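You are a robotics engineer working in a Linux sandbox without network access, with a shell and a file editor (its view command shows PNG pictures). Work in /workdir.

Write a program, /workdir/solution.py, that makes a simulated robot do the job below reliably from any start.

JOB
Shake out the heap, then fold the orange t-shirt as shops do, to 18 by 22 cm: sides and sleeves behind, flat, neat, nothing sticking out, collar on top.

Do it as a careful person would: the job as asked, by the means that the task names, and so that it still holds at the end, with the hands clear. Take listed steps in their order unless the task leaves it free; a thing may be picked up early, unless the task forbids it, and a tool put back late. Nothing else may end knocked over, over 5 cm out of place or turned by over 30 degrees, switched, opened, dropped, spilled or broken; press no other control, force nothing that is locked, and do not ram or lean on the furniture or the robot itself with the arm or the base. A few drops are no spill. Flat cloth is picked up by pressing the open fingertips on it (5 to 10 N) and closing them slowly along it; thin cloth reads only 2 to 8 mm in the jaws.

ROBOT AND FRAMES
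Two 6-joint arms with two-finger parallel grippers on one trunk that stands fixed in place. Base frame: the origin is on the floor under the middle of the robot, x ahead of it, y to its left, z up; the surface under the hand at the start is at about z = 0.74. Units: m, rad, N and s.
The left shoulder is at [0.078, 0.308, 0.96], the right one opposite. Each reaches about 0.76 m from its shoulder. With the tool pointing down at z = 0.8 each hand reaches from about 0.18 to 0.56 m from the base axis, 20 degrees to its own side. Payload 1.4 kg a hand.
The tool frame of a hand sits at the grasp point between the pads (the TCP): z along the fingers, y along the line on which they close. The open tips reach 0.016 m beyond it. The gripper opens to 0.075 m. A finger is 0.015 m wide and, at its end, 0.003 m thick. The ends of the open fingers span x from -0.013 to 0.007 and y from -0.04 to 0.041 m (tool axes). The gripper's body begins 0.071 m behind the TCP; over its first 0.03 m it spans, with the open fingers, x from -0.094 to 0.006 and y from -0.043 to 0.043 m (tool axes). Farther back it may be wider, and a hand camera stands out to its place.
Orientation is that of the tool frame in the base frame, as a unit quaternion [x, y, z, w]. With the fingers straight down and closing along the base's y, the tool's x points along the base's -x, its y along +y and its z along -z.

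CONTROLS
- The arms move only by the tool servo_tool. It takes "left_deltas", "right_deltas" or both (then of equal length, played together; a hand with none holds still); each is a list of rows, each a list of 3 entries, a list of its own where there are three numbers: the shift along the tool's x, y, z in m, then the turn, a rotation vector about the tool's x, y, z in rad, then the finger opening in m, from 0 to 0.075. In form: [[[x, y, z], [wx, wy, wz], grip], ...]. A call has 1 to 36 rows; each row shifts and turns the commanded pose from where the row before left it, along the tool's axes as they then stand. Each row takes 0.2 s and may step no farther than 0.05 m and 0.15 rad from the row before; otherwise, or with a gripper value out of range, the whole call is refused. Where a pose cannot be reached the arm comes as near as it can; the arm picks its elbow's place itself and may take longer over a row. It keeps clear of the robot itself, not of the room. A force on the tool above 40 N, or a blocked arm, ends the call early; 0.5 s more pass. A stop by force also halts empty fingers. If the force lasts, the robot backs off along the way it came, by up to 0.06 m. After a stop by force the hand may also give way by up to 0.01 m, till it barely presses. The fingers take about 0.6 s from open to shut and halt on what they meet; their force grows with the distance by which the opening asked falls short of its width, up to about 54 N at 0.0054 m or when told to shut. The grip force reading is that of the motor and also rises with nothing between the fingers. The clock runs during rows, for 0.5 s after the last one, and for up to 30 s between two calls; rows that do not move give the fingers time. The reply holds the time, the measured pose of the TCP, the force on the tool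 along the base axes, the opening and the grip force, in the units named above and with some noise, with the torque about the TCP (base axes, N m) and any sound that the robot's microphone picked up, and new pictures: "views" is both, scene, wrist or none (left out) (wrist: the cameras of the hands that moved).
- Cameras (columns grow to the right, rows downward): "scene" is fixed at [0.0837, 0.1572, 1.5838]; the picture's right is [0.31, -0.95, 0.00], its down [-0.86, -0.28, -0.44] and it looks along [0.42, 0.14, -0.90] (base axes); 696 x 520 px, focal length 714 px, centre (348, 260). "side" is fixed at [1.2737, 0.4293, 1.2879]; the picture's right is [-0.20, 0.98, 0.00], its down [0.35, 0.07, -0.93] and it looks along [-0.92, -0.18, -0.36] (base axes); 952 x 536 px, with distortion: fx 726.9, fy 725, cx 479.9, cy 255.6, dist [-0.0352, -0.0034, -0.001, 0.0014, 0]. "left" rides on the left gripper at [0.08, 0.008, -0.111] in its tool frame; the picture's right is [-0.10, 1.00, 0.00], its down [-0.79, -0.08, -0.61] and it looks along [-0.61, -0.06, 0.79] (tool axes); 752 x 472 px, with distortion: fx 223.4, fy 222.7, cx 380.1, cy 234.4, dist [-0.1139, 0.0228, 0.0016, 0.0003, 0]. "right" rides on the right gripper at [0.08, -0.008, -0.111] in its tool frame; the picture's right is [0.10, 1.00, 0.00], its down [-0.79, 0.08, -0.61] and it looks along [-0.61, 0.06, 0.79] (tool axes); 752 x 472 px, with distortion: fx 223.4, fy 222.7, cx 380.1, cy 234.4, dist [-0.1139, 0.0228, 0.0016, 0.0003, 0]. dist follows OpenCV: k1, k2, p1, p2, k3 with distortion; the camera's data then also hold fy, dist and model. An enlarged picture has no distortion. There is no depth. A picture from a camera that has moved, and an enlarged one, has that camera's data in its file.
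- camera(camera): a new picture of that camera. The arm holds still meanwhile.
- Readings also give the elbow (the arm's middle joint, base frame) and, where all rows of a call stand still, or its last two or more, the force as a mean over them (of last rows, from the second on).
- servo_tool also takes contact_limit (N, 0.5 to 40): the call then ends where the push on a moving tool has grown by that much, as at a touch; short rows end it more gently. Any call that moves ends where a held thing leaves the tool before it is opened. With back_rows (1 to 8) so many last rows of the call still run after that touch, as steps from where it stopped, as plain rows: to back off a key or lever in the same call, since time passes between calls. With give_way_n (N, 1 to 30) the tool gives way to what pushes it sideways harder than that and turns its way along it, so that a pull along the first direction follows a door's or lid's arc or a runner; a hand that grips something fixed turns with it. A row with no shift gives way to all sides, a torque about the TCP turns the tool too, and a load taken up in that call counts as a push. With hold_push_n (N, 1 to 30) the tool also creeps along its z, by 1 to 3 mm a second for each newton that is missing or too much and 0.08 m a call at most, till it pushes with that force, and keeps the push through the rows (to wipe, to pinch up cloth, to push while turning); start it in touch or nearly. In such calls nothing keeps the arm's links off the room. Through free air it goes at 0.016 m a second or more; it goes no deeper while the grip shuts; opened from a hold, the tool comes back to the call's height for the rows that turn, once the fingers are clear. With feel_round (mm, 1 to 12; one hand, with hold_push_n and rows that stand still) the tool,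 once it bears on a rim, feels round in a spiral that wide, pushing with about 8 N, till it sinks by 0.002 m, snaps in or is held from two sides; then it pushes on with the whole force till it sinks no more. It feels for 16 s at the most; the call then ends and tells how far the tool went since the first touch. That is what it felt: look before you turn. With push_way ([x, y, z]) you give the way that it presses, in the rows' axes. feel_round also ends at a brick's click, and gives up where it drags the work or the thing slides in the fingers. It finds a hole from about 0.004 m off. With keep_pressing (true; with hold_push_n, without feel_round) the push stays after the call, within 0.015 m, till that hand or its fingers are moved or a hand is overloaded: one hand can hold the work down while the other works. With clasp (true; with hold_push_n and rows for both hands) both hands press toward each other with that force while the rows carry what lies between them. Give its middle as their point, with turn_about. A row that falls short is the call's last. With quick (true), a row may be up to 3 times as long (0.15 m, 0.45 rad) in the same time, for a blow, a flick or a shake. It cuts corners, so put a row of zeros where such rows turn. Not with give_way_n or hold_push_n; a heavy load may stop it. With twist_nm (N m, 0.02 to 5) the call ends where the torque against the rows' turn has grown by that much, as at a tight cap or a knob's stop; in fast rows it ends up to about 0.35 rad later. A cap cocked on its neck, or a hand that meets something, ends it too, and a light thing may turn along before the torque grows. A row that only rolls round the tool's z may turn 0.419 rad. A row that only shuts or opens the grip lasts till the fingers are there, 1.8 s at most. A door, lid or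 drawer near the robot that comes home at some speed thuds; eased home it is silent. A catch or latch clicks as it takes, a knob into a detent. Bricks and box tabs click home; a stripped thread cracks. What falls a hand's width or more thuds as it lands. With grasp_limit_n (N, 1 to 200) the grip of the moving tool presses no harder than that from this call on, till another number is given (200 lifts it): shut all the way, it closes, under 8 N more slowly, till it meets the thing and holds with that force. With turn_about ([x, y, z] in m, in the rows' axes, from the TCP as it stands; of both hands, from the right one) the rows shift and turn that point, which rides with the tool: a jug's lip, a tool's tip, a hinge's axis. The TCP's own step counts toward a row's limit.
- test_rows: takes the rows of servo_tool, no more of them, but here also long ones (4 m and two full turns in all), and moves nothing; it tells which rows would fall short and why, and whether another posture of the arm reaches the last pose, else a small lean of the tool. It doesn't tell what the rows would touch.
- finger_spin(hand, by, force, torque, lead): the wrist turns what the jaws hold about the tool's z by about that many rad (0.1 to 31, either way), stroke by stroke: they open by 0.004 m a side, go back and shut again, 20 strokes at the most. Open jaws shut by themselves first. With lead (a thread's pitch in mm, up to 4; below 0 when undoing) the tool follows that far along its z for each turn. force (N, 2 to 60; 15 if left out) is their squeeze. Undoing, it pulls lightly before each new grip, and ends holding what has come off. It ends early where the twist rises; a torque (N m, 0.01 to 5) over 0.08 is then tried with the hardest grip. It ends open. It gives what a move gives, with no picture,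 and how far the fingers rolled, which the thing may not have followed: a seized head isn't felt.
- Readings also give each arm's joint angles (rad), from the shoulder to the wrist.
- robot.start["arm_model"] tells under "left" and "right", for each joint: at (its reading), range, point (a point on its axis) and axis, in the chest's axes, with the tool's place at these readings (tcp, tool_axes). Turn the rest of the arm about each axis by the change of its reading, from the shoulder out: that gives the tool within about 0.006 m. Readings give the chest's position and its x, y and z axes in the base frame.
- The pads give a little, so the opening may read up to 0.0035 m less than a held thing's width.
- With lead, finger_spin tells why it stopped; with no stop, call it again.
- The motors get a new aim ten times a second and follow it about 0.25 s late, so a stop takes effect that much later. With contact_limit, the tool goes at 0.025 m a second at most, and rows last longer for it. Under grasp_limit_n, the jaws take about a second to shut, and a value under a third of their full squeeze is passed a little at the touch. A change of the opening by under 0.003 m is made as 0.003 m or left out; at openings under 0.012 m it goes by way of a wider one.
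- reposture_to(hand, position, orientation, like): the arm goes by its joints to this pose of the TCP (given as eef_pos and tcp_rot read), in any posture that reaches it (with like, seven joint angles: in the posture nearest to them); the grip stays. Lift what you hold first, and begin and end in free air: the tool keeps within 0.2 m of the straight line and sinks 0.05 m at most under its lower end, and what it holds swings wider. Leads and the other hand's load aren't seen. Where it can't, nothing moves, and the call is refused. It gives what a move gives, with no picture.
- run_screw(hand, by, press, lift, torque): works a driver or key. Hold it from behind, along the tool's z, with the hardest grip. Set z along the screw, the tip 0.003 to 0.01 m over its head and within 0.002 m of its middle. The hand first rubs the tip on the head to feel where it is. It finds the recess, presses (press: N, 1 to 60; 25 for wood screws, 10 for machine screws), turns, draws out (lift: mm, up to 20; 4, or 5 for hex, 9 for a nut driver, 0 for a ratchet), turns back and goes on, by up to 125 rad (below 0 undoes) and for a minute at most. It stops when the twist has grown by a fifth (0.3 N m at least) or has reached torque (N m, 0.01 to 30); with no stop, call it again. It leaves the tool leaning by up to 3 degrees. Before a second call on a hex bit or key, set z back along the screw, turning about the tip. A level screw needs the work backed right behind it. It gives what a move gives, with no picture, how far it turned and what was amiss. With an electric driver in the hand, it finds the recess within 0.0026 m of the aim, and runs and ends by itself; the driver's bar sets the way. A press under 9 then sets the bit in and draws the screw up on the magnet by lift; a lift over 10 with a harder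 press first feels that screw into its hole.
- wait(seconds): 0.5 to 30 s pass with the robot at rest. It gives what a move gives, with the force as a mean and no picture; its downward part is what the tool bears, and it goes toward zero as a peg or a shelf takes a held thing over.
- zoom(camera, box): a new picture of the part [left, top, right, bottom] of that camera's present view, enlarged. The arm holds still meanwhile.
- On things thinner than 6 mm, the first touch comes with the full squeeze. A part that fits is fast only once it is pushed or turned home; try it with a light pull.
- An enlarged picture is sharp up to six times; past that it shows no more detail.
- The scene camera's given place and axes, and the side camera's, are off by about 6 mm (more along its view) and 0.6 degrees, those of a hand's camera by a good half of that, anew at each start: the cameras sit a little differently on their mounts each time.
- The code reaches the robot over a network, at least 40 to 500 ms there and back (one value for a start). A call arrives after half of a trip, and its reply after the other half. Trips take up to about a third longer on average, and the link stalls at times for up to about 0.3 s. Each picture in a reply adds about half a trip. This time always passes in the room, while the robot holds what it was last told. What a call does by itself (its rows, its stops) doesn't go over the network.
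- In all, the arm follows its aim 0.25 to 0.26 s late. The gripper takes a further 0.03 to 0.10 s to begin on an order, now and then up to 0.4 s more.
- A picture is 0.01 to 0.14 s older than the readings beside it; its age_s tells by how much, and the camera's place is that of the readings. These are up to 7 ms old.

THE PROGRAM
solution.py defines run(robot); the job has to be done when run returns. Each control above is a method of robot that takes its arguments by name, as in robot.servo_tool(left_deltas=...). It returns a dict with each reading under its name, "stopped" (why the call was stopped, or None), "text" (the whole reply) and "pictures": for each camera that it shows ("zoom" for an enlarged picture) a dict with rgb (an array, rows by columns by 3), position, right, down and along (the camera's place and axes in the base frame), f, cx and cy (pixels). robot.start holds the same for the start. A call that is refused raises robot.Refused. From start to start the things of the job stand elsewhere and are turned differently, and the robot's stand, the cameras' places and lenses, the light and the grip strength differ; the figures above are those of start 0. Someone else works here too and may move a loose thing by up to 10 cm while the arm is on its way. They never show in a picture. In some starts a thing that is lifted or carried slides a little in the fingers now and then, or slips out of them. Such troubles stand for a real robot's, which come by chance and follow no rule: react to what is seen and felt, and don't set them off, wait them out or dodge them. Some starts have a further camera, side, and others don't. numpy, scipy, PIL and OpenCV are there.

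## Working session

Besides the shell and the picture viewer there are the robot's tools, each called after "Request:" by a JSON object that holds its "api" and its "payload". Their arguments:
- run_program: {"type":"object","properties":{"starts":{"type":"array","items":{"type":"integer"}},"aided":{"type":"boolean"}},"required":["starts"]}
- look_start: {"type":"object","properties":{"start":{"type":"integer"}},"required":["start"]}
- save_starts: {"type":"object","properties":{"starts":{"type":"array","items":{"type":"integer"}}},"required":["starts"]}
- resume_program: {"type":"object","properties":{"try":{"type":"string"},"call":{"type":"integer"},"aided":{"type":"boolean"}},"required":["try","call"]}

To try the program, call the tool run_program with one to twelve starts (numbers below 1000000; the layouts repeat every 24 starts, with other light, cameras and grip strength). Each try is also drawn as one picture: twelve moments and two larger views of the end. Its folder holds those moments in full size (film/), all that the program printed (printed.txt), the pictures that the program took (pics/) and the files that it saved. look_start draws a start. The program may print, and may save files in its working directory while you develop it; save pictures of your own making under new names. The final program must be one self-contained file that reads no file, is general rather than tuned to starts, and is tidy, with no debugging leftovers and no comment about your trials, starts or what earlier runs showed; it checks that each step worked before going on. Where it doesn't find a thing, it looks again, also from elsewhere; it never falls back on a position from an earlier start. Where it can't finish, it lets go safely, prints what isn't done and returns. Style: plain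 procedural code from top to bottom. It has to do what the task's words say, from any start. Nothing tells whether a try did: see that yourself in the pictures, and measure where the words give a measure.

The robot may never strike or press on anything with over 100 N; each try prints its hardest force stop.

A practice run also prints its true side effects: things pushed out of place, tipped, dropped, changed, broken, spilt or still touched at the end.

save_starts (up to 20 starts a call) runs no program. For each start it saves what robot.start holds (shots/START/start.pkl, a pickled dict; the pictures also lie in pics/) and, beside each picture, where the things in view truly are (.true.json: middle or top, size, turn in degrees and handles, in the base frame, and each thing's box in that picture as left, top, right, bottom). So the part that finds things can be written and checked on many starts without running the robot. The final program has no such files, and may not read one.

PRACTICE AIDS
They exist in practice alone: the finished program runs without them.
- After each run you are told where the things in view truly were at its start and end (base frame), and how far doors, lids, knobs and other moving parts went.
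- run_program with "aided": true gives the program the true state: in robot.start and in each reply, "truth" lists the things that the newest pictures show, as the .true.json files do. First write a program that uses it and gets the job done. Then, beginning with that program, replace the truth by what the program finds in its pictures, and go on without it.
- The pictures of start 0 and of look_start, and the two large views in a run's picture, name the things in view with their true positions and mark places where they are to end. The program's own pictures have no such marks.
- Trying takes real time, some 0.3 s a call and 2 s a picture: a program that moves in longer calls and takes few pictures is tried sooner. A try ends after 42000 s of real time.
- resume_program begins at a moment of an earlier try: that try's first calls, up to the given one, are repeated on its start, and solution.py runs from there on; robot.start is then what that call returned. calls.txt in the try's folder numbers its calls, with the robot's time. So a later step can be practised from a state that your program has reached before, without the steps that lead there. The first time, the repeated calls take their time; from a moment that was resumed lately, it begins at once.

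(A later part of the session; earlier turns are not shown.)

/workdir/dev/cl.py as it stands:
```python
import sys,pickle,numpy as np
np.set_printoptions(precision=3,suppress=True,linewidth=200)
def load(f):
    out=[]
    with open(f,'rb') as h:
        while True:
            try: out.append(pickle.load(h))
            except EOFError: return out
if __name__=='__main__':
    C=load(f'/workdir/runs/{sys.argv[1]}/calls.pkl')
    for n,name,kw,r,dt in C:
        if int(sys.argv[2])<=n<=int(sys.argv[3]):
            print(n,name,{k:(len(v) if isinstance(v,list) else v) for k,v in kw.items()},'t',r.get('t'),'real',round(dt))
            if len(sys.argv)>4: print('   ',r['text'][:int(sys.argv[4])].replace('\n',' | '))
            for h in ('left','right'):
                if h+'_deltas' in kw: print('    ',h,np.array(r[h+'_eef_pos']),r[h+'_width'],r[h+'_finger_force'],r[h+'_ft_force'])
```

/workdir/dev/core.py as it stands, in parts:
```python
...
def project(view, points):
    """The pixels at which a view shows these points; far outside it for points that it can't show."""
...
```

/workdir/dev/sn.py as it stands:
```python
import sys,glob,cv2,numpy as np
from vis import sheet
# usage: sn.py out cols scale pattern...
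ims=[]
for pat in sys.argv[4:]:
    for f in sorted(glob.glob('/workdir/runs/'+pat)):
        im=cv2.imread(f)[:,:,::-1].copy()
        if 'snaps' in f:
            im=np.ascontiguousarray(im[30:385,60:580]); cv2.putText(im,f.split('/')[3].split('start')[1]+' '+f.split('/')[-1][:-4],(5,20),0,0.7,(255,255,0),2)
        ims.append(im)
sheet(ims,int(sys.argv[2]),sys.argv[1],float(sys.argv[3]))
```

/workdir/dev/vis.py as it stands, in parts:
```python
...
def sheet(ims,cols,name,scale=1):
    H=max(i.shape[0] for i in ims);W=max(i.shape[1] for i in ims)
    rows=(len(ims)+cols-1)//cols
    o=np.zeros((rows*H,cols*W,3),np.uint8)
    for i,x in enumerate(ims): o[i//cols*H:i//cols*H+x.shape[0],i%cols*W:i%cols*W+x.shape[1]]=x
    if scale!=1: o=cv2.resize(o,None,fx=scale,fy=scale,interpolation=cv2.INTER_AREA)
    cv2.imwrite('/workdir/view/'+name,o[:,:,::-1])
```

View /workdir/view/a.png

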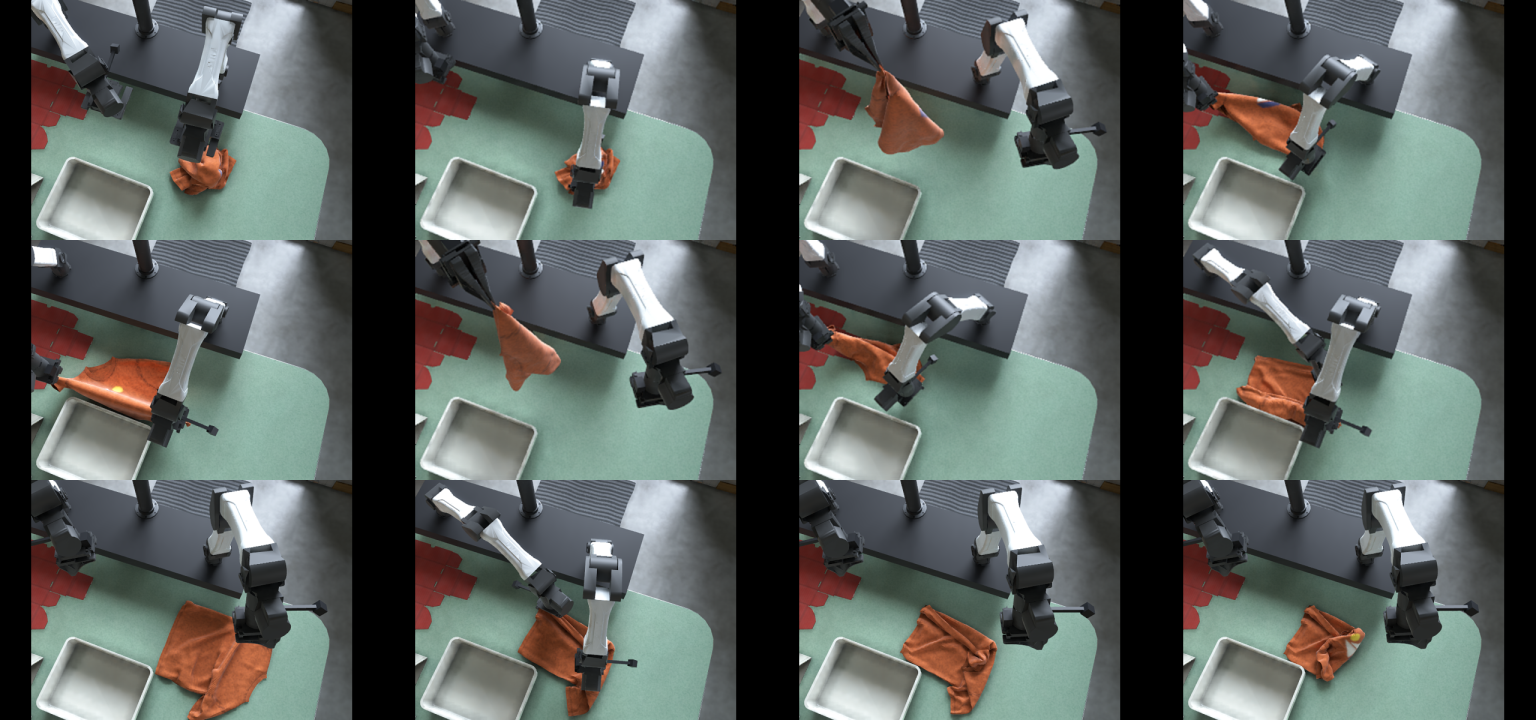

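```bash
cd /workdir/dev; ls ../runs/008_start30/pics | grep -v json | tr '\n' ' '; cat > hi.py <<'E'
import sys,pickle,numpy as np,cv2,glob,json
from cl import load
import core
def views(run,tag,k=0):
    V=[v for v in load(f'/workdir/runs/{run}/views.pkl') if v[1]==tag or f'{v[0]:03d}'==tag][k]
    out=[]
    for v in V[2]:
        for f in glob.glob(f'/workdir/runs/{run}/pics/*_{v["camera"]}.json'):
            j=json.load(open(f))
            if np.allclose(j['position'],v['read_position'],atol=2e-4) and (v['camera']!='scene'): out.append(dict(v,rgb=cv2.imread(f[:-4]+'png')[:,:,::-1].copy(),file=f)); break
    if any(v['camera']=='scene' for v in V[2]) and out:
        f=out[0]['file'].rsplit('_',1)[0]+'_scene.png'; v=[v for v in V[2] if v['camera']=='scene'][0]; out.append(dict(v,rgb=cv2.imread(f)[:,:,::-1].copy(),file=f))
    return out
def top(v,box,res=0.001,h=0.002):
    X,Y=np.meshgrid(np.arange(box[1],box[0],-res),np.arange(box[3],box[2],-res),indexing='ij')
    uv=core.project(v,np.dstack([X,Y,X*0+0.74+h])).astype(np.float32)
    im=cv2.remap(v['rgb'],uv,None,cv2.INTER_CUBIC)
    for x in np.arange(-0.1,1,0.1):
        for y in np.arange(-0.5,1,0.1): cv2.circle(im,(int(round((box[3]-y)/res)),int(round((box[1]-x)/res))),2,(255,255,0),-1)
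    return im
E
python - <<'E'
from hi import *
from vis import sheet
ims=[]
for run in ('008_start29','008_start30'):
    for v in views(run,'open'):
        if v['camera']!='right': ims.append(top(v,(0.1,0.7,0.1,0.7),0.0008))
sheet(ims,2,'a.png',1)
E
```

```text
000_left.png 000_right.png 000_scene.png 000_side.png 001_left.png 001_right.png 002_left.png 002_right.png 002_scene.png 012_left.png 012_right.png 012_scene.png 013_right.png 021_left.png 021_scene.png 022_left.png 036_left.png 036_right.png 036_scene.png 039_left.png 055_left.png 055_right.png 055_scene.png 058_right.png 076_left.png 076_right.png 076_scene.png 077_left.png 077_right.png 081_left.png 081_right.png 081_scene.png 083_left.png 083_right.png 083_scene.png 084_left.png 087_left.png 087_scene.png 089_left.png 089_right.png 089_scene.png 090_left.png 093_left.png 093_right.png 093_scene.png 
```

View /workdir/view/a.png

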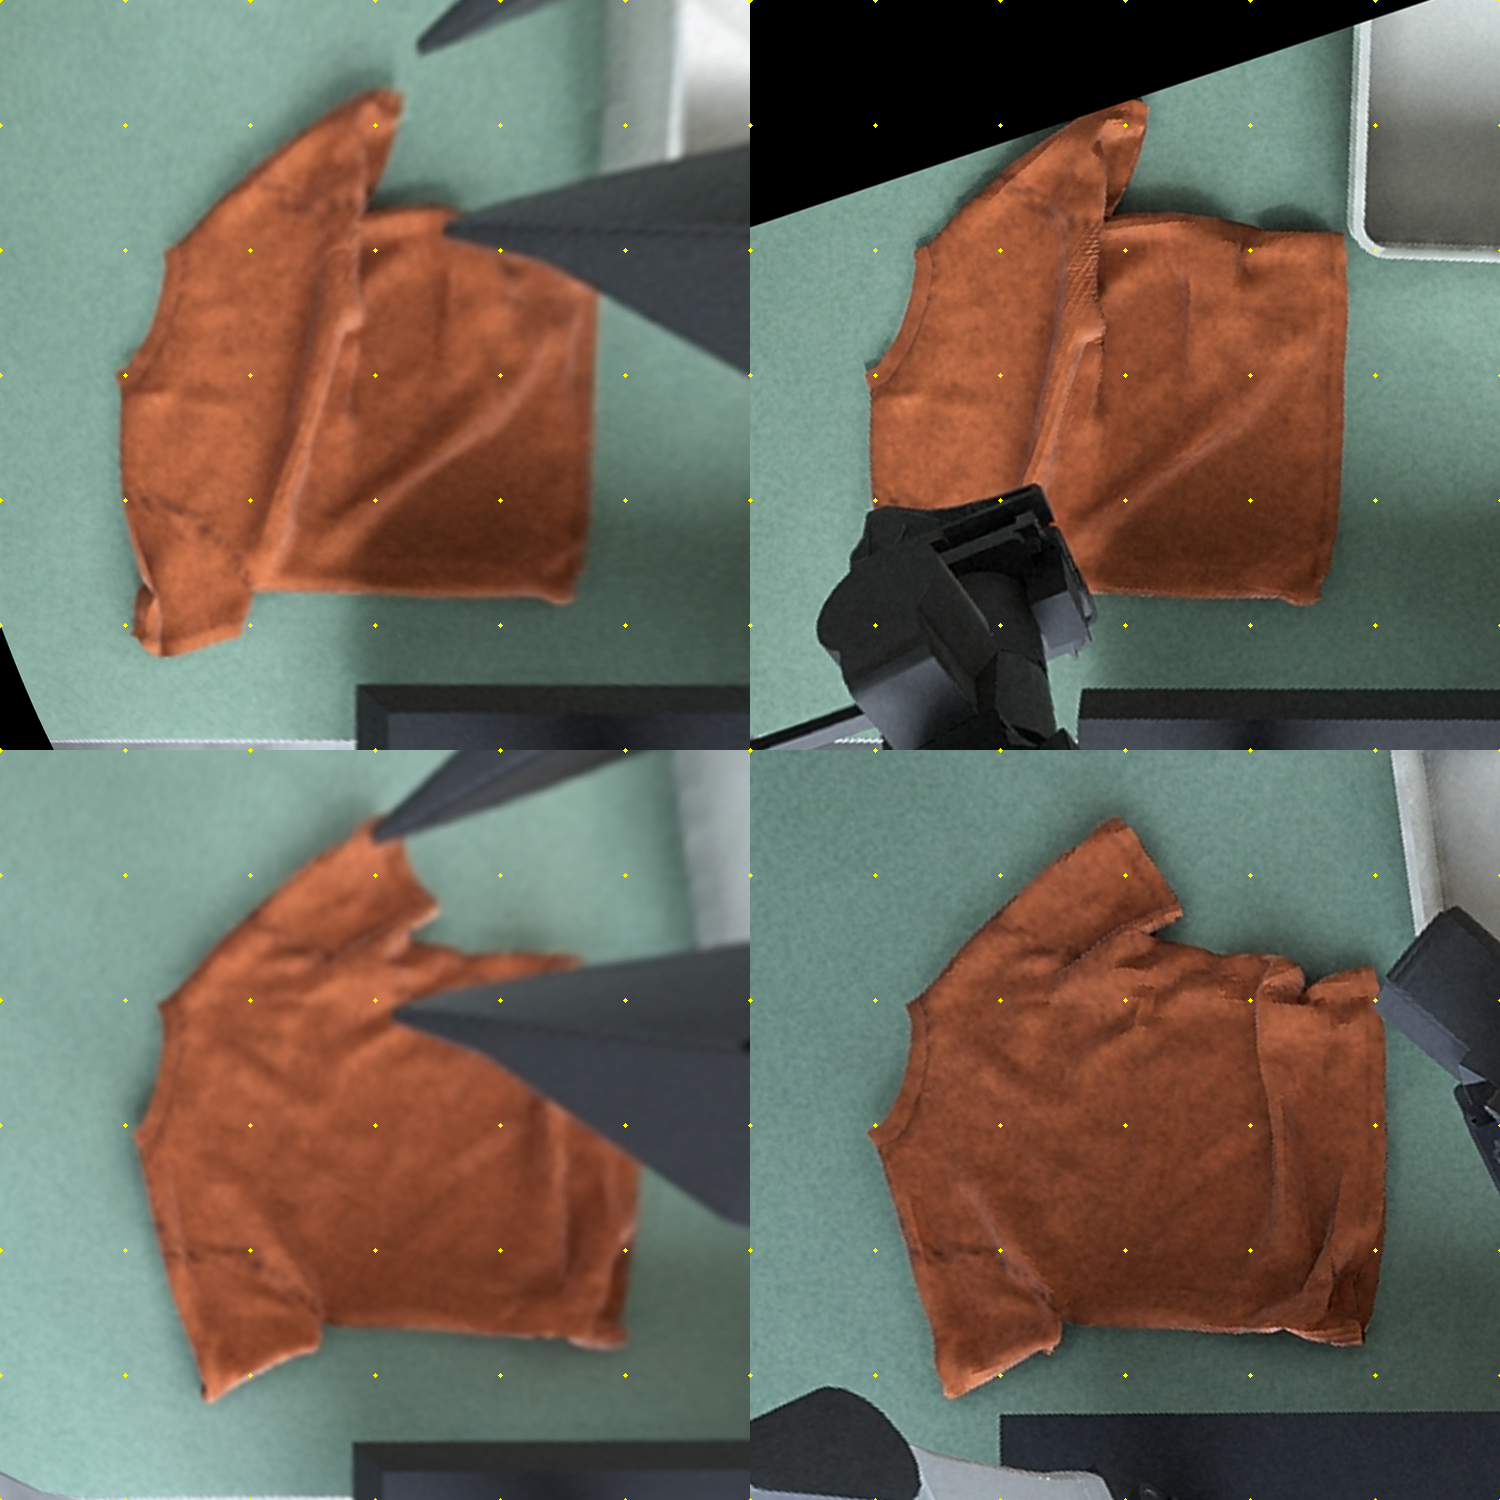

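```bash
cd /workdir/dev; cat > col.py <<'E'
import glob,json,cv2,numpy as np,sys
def chroma(im):
    r,g,b=cv2.split(np.log(cv2.GaussianBlur(im,(0,0),1).astype(np.float32)+3)); return r+b-2*g,r-b,g
def mode(m,w,ok):
    H,a,b=np.histogram2d(m[ok],w[ok],bins=(100,100),range=((-1,1),(-1,1))); H=cv2.GaussianBlur(H,(0,0),1); i,j=np.unravel_index(H.argmax(),H.shape); return a[i]+.01,b[j]+.01
for d in sorted(glob.glob('/workdir/runs/008*'))+sorted(glob.glob('/workdir/runs/007*')):
    o=d[-7:]
    for c in ('left','right','scene'):
        M=[];S=[]
        for f in sorted(glob.glob(d+f'/pics/*_{c}.png'))[:12]:
            im=cv2.imread(f)[:,:,::-1]; m,w,g=chroma(im)
            if c!='scene': m,w,g=[x[:300,130:620] for x in (m,w,g)]
            t=mode(m,w,(g>3.8)&(m<-0.1)); M.append(t)
            ok=(w-t[1]>0.55)&(m-t[0]<0.8)&(g>3.5)
            if ok.sum()>3000: S.append((np.median(m[ok])-t[0],np.median(w[ok])-t[1]))
        M=np.array(M); o+=f' | {c[0]} {np.median(M,0).round(2)} rng {np.ptp(M,axis=0).round(2)} sh {np.median(S,0).round(2) if S else 0}'
    print(o)
E
python col.py; grep -h stretch ../runs/008_start{29,30,33,34}/log.txt | cut -c1-120 | head -70
```

```text
start24 | l [-0.27 -0.19] rng [0.02 0.04] sh [0.47 1.03] | r [-0.27 -0.13] rng [0.06 0.08] sh [0.45 0.86] | s [-0.23 -0.11] rng [0. 0.] sh [0.47 1.17]
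start25 | l [-0.29 -0.01] rng [0.04 0.04] sh [0.47 1.01] | r [-0.33 -0.13] rng [0. 0.] sh [0.48 1.07] | s [-0.29 -0.01] rng [0.02 0.06] sh [0.45 1.13]
start26 | l [-0.31 -0.05] rng [0.02 0.  ] sh [0.47 1.05] | r [-0.31 -0.09] rng [0.   0.02] sh [0.41 0.87] | s [-0.29 -0.03] rng [0.02 0.  ] sh [0.46 1.16]
start27 | l [-0.29 -0.07] rng [0.02 0.02] sh [0.45 1.06] | r [-0.27 -0.01] rng [0.08 0.02] sh [0.46 0.82] | s [-0.31 -0.05] rng [0.   0.02] sh [0.5  1.15]
start28 | l [-0.23 -0.15] rng [0.   0.04] sh [0.48 1.01] | r [-0.23 -0.13] rng [0.   0.02] sh [0.48 0.76] | s [-0.27 -0.21] rng [0.02 0.02] sh [0.52 1.14]
start29 | l [-0.31 -0.15] rng [0.04 0.04] sh [0.51 1.07] | r [-0.31 -0.07] rng [0.04 0.04] sh [0.52 1.03] | s [-0.31 -0.15] rng [0. 0.] sh [0.47 1.17]
start30 | l [-0.27 -0.15] rng [0.04 0.06] sh [0.49 1.06] | r [-0.65  0.35] rng [0.32 0.1 ] sh [0.49 1.03] | s [-0.29 -0.18] rng [0.04 0.1 ] sh [0.51 1.14]
start31 | l [-0.31  0.01] rng [0.   0.02] sh [0.43 1.01] | r [-0.29 -0.05] rng [0.06 0.06] sh [0.47 0.83] | s [-0.27  0.03] rng [0. 0.] sh [0.45 1.19]
start32 | l [-0.35 -0.05] rng [0.02 0.06] sh [0.49 1.09] | r [-0.35 -0.05] rng [0.1  0.04] sh [0.44 0.87] | s [-0.33 -0.03] rng [0.   0.04] sh [0.47 1.13]
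start33 | l [-0.25 -0.19] rng [0.   0.02] sh [0.51 1.02] | r [-0.27 -0.15] rng [0.   0.02] sh [0.51 0.98] | s [-0.25 -0.27] rng [0.02 0.04] sh [0.5  1.07]
start34 | l [-0.32 -0.09] rng [0.04 0.02] sh [0.49 1.07] | r [-0.33 -0.03] rng [0.06 0.08] sh [0.49 1.02] | s [-0.33 -0.05] rng [0.04 0.02] sh [0.48 1.14]
start35 | l [-0.25 -0.07] rng [0.02 0.02] sh [0.46 1.  ] | r [-0.27 -0.13] rng [0.02 0.04] sh [0.44 0.85] | s [-0.25 -0.11] rng [0. 0.] sh [0.48 1.19]
_start1 | l [-0.25 -0.13] rng [0.02 0.02] sh [0.49 0.98] | r [-0.25 -0.15] rng [0.02 0.1 ] sh [0.46 0.91] | s [-0.23 -0.13] rng [0. 0.] sh [0.47 1.03]
start11 | l [-0.29 -0.13] rng [0.02 0.04] sh [0.5  1.06] | r [-0.29 -0.15] rng [0.02 0.1 ] sh [0.48 0.98] | s [-0.29 -0.17] rng [0. 0.] sh [0.49 1.07]
start16 | l [-0.31  0.01] rng [0.02 0.04] sh [0.5  1.05] | r [-0.31 -0.01] rng [0.02 0.02] sh [0.46 1.  ] | s [-0.33 -0.05] rng [0. 0.] sh [0.47 1.09]
_start2 | l [-0.3  -0.11] rng [0.04 0.06] sh [0.49 1.09] | r [-0.29 -0.05] rng [0.02 0.02] sh [0.48 1.02] | s [-0.29 -0.03] rng [0.   0.02] sh [0.49 1.11]
start20 | l [-0.29 -0.15] rng [0.04 0.04] sh [0.49 1.05] | r [-0.28 -0.05] rng [0.02 0.14] sh [0.49 0.86] | s [-0.29 -0.12] rng [0.02 0.08] sh [0.49 1.07]
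_start3 | l [-0.27 -0.13] rng [0.04 0.1 ] sh [0.5  1.13] | r [-0.29 -0.11] rng [0.02 0.2 ] sh [0.36 0.87] | s [-0.31 -0.09] rng [0.02 0.26] sh [0.51 1.1 ]
_start6 | l [-0.31 -0.05] rng [0.02 0.04] sh [0.47 0.95] | r [-0.32 -0.07] rng [0.02 0.02] sh [0.48 1.  ] | s [-0.31 -0.11] rng [0. 0.] sh [0.48 1.07]
_start7 | l [-0.23 -0.11] rng [0.02 0.04] sh [0.49 1.05] | r [-0.27 -0.09] rng [0.02 0.12] sh [0.31 0.85] | s [-0.27 -0.17] rng [0. 0.] sh [0.5  1.05]
[21 t65.0]   stretch 0.445 0.4397 [0.7, -1.5, -2.8] [-0.5, 1.6, -0.5] 0.0023 0.0027
[22 t66.0]   stretch 0.47 0.4618 [0.4, -2.6, 1.7] [0.7, 2.7, 2.7] 0.0023 0.0027
[23 t67.0]   stretch 0.495 0.4827 [-0.9, -2.5, -1.8] [0.6, 2.5, 1.2] 0.0023 0.0027
[24 t68.0]   stretch 0.52 0.5037 [1.5, -1.7, 3.8] [0.1, 3.9, 1.5] 0.0023 0.0027
[25 t69.0]   stretch 0.545 0.5215 [0.5, -4.0, -2.0] [-0.1, 3.0, 0.2] 0.0023 0.0027
[26 t70.0]   stretch 0.57 0.537 [1.2, -4.8, -0.1] [1.5, 4.2, 1.3] 0.0023 0.0027
[48 t121.3]   stretch 0.411 0.408 [-0.3, -1.3, 0.4] [0.3, 1.5, 2.5] 0.0023 0.0027
[49 t122.4]   stretch 0.436 0.4311 [0.5, -1.6, -0.4] [0.8, 1.8, 1.4] 0.0023 0.0027
[50 t123.4]   stretch 0.461 0.4534 [0.2, -2.3, 0.5] [-0.8, 1.0, -1.7] 0.0023 0.0027
[51 t124.4]   stretch 0.486 0.4725 [0.3, -2.6, 1.8] [-0.3, 2.6, -1.2] 0.0023 0.0027
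[52 t125.4]   stretch 0.511 0.4891 [1.0, -4.6, 3.3] [1.4, 4.1, 4.0] 0.0023 0.0027
[53 t126.3]   stretch 0.536 0.5028 [0.8, -6.3, -2.4] [0.6, 5.4, 3.1] 0.0023 0.0027
[63 t146.6]   stretch 0.232 0.2292 [2.5, -1.0, 3.9] [0.8, 2.4, 2.0] 0.0023 0.003
[64 t147.6]   stretch 0.257 0.2539 [-1.2, -1.3, -2.2] [0.9, 4.7, 3.9] 0.0023 0.003
[65 t148.8]   stretch 0.282 0.2786 [3.5, -1.3, 4.8] [0.0, 0.0, -1.3] 0.0023 0.003
[66 t149.8]   stretch 0.307 0.3001 [1.9, -0.9, 4.6] [1.4, 3.1, 2.2] 0.0023 0.003
[67 t151.0]   stretch 0.332 0.3156 [-3.3, -3.1, -5.1] [1.3, 3.3, 1.2] 0.0023 0.003
[68 t152.0]   stretch 0.357 0.3305 [0.8, -2.7, 6.6] [3.8, 7.6, 3.6] 0.0023 0.003
[69 t152.9]   stretch 0.382 0.3404 [-0.5, -5.7, 1.3] [3.8, 10.1, 3.3] 0.0023 0.003
[21 t59.2]   stretch 0.369 0.3659 [-0.2, -1.5, -0.1] [-0.5, 0.9, -0.7] 0.0042 0.0039
[22 t60.3]   stretch 0.394 0.3868 [0.2, -2.0, 0.1] [-1.7, -0.4, -4.5] 0.0042 0.0039
[23 t61.1]   stretch 0.419 0.4048 [0.9, -2.9, 2.5] [-0.5, 3.2, 0.6] 0.0042 0.0039
[24 t62.0]   stretch 0.444 0.4198 [-0.3, -5.1, 1.1] [-0.4, 4.0, 2.4] 0.0042 0.0039
[25 t62.9]   stretch 0.469 0.4326 [0.7, -6.5, -1.8] [1.5, 5.8, 1.5] 0.0042 0.0039
[35 t83.5]   stretch 0.445 0.4416 [-2.1, -2.0, -2.8] [1.2, 2.9, 4.1] 0.0009 0.0039
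[36 t84.4]   stretch 0.47 0.4663 [0.2, -1.1, -3.0] [-0.2, 2.2, 1.8] 0.0009 0.0039
[37 t85.2]   stretch 0.495 0.4899 [-0.2, -2.1, -0.8] [0.9, 2.7, 4.0] 0.0009 0.0039
[38 t86.1]   stretch 0.52 0.513 [0.9, -1.5, 0.2] [0.3, 1.6, 1.9] 0.0009 0.0039
[39 t87.0]   stretch 0.545 0.5288 [1.1, -2.4, 3.5] [-0.3, 2.3, -0.2] 0.0009 0.0039
[40 t87.8]   stretch 0.57 0.5433 [0.6, -4.2, 2.7] [1.6, 4.0, 3.1] 0.0009 0.0039
[41 t88.7]   stretch 0.595 0.5546 [0.9, -5.7, 0.6] [1.4, 6.0, 2.1] 0.0009 0.0039
[51 t106.7]   stretch 0.239 0.235 [-1.2, -0.8, -3.8] [0.9, 4.3, 3.9] 0.0009 0.003
[52 t107.6]   stretch 0.264 0.2604 [2.4, -1.1, 3.4] [1.8, 2.8, 2.8] 0.0009 0.003
[53 t108.4]   stretch 0.289 0.2848 [-2.2, -2.1, -3.2] [1.8, 2.7, 3.5] 0.0009 0.003
[54 t109.3]   stretch 0.314 0.3057 [1.8, -1.1, 3.1] [1.1, 3.8, 3.0] 0.0009 0.003
[55 t110.2]   stretch 0.339 0.32 [-0.2, -2.8, 1.2] [2.5, 5.2, 3.2] 0.0009 0.003
[56 t111.3]   stretch 0.364 0.333 [0.5, -3.2, 4.3] [1.5, 4.8, 0.4] 0.0009 0.003
[23 t62.1]   stretch 0.359 0.356 [-0.7, -2.1, -0.8] [0.8, 1.8, 3.7] 0.0041 0.0036
[24 t63.0]   stretch 0.384 0.3819 [0.8, -2.9, 2.7] [-0.3, 1.4, 1.9] 0.0041 0.0036
[25 t63.8]   stretch 0.409 0.403 [0.7, -1.2, 2.5] [1.6, 3.1, 4.0] 0.004 0.0036
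[26 t64.7]   stretch 0.434 0.4238 [-1.0, -3.0, -1.9] [0.1, 1.6, -0.1] 0.004 0.0036
[27 t65.5]   stretch 0.459 0.4413 [0.6, -2.6, 3.3] [-1.1, 2.5, -2.6] 0.004 0.0036
[28 t66.4]   stretch 0.484 0.4561 [1.3, -3.1, 1.9] [0.1, 3.2, -2.9] 0.004 0.0036
[29 t67.3]   stretch 0.509 0.4692 [0.0, -5.1, 2.6] [-0.2, 6.4, 0.3] 0.004 0.0036
[23 t76.5]   stretch 0.445 0.4433 [0.9, -2.4, 2.7] [1.4, 0.9, 0.0] 0.003 0.003
[24 t77.6]   stretch 0.47 0.4649 [0.5, -1.8, 2.6] [1.5, 2.7, 3.1] 0.003 0.003
[25 t78.7]   stretch 0.495 0.4858 [0.0, -3.8, -1.4] [0.6, 2.9, 2.9] 0.003 0.003
[26 t79.6]   stretch 0.52 0.5048 [0.1, -3.4, 1.4] [0.8, 2.3, 1.7] 0.003 0.003
[27 t80.7]   stretch 0.545 0.5218 [0.1, -4.5, -2.0] [1.0, 5.2, 3.4] 0.003 0.003
[28 t81.7]   stretch 0.57 0.5382 [0.5, -4.6, 0.6] [-1.4, 4.5, -1.8] 0.003 0.003
[53 t144.0]   stretch 0.421 0.4208 [0.1, -2.2, -0.4] [0.3, 1.3, 2.0] 0.0038 0.0015
[54 t145.0]   stretch 0.446 0.4458 [0.5, -1.4, -1.2] [1.0, 3.0, 3.2] 0.0038 0.0015
[55 t146.1]   stretch 0.471 0.4693 [0.6, -1.1, 0.4] [-2.3, 1.3, -3.2] 0.0038 0.0015
[56 t147.1]   stretch 0.496 0.4896 [-0.2, -2.0, -0.8] [-1.3, 0.8, -1.1] 0.0038 0.0015
[57 t148.1]   stretch 0.521 0.509 [-0.4, -2.6, -2.0] [-0.6, 2.4, -0.7] 0.0038 0.0015
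[58 t149.1]   stretch 0.546 0.526 [-0.1, -4.6, -2.6] [0.8, 3.9, 1.4] 0.0038 0.0015
[59 t150.1]   stretch 0.571 0.5405 [1.2, -4.7, 2.1] [0.8, 5.1, 0.8] 0.0038 0.0015
```

```bash
cd /workdir/dev; for s in 24 27 31 32 30; do grep 'tail1 right\|regrasp right\|near right' ../runs/008_start$s/log.txt | cut -c1-140; done; python cl.py 008_start24 11 11 900 | cut -c330-760; grep 'regrasp\|refine' ../runs/008_start34/log.txt | cut -c1-140; python sn.py a.png 4 0.75 '008_start34/snaps/0[3-9]*' '008_start33/snaps/0[1-3]*'
```

```text
[9 t34.8] tail1 right [0.273 0.218] [-0.066 -0.998] heading [-3.806 19.113] tilt 0.62 extra 0.0
[18 t51.8] tail1 right [0.277 0.192] [ 0.006 -1.   ] heading [0.332 0.332] tilt 0.62 extra 0.0
[9 t29.6] tail1 right [0.278 0.212] [-0.066 -0.998] heading [-3.775 13.414] tilt 0.62 extra 0.0
[9 t27.5] tail1 right [0.259 0.212] [ 0.018 -1.   ] heading [ 1.02  23.939] tilt 0.49 extra 0.0
[9 t30.1] tail1 right [0.261 0.262] [ 0.963 -0.271] heading [74.286 85.746] tilt 0.49 extra 0.0
[46 t96.8] regrasp right [0.302 0.178] [-0.622  0.783] heading [398.438  38.438] tilt 0.23 extra 0.0
[61 t124.5] near right [0.228 0.225] [-0.991  0.137] heading [442.139  82.139] tilt 0.36 extra 0.0

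 right_eef_pos: [0.2653, 0.2383, 0.8309] | right_tcp_rot: [-0.16, 0.936, 0.045, 0.309] | right_ft_force: [-1.1, -3.4, 0.2] | right_wrist_torque: [-0.01, -0.01, -0.01] | right_width: 0.0451 | right_finger_force: 0.0 | right_joint angles: [1.299, 1.138, 0.0, 0.717, 0.899, 2.087, 0.857] | right_elbow: [0.13, -0.0501, 1.0712] | right hand out of reach, approached as far as the arm can: row 1 (row 1: the arm would meet the robot's b

[10 t33.7]   refine [-5.667 -4.   ]
[18 t61.4]   refine [-5.333 -0.667]
[33 t90.8] regrasp left [0.261 0.196] [-0.769  0.639] heading [ 230.275 -129.725] tilt 0.03 extra 0.0
[34 t93.5]   refine no cloth where it was expected
[40 t108.1]   refine [38.     3.333]
[48 t129.1]   refine [4.667 3.667]
[64 t159.0] regrasp left [0.36  0.112] [-0.826  0.563] heading [ 235.71 -124.29] tilt 0.03 extra 0.0
[65 t161.4]   refine no cloth where it was expected
```

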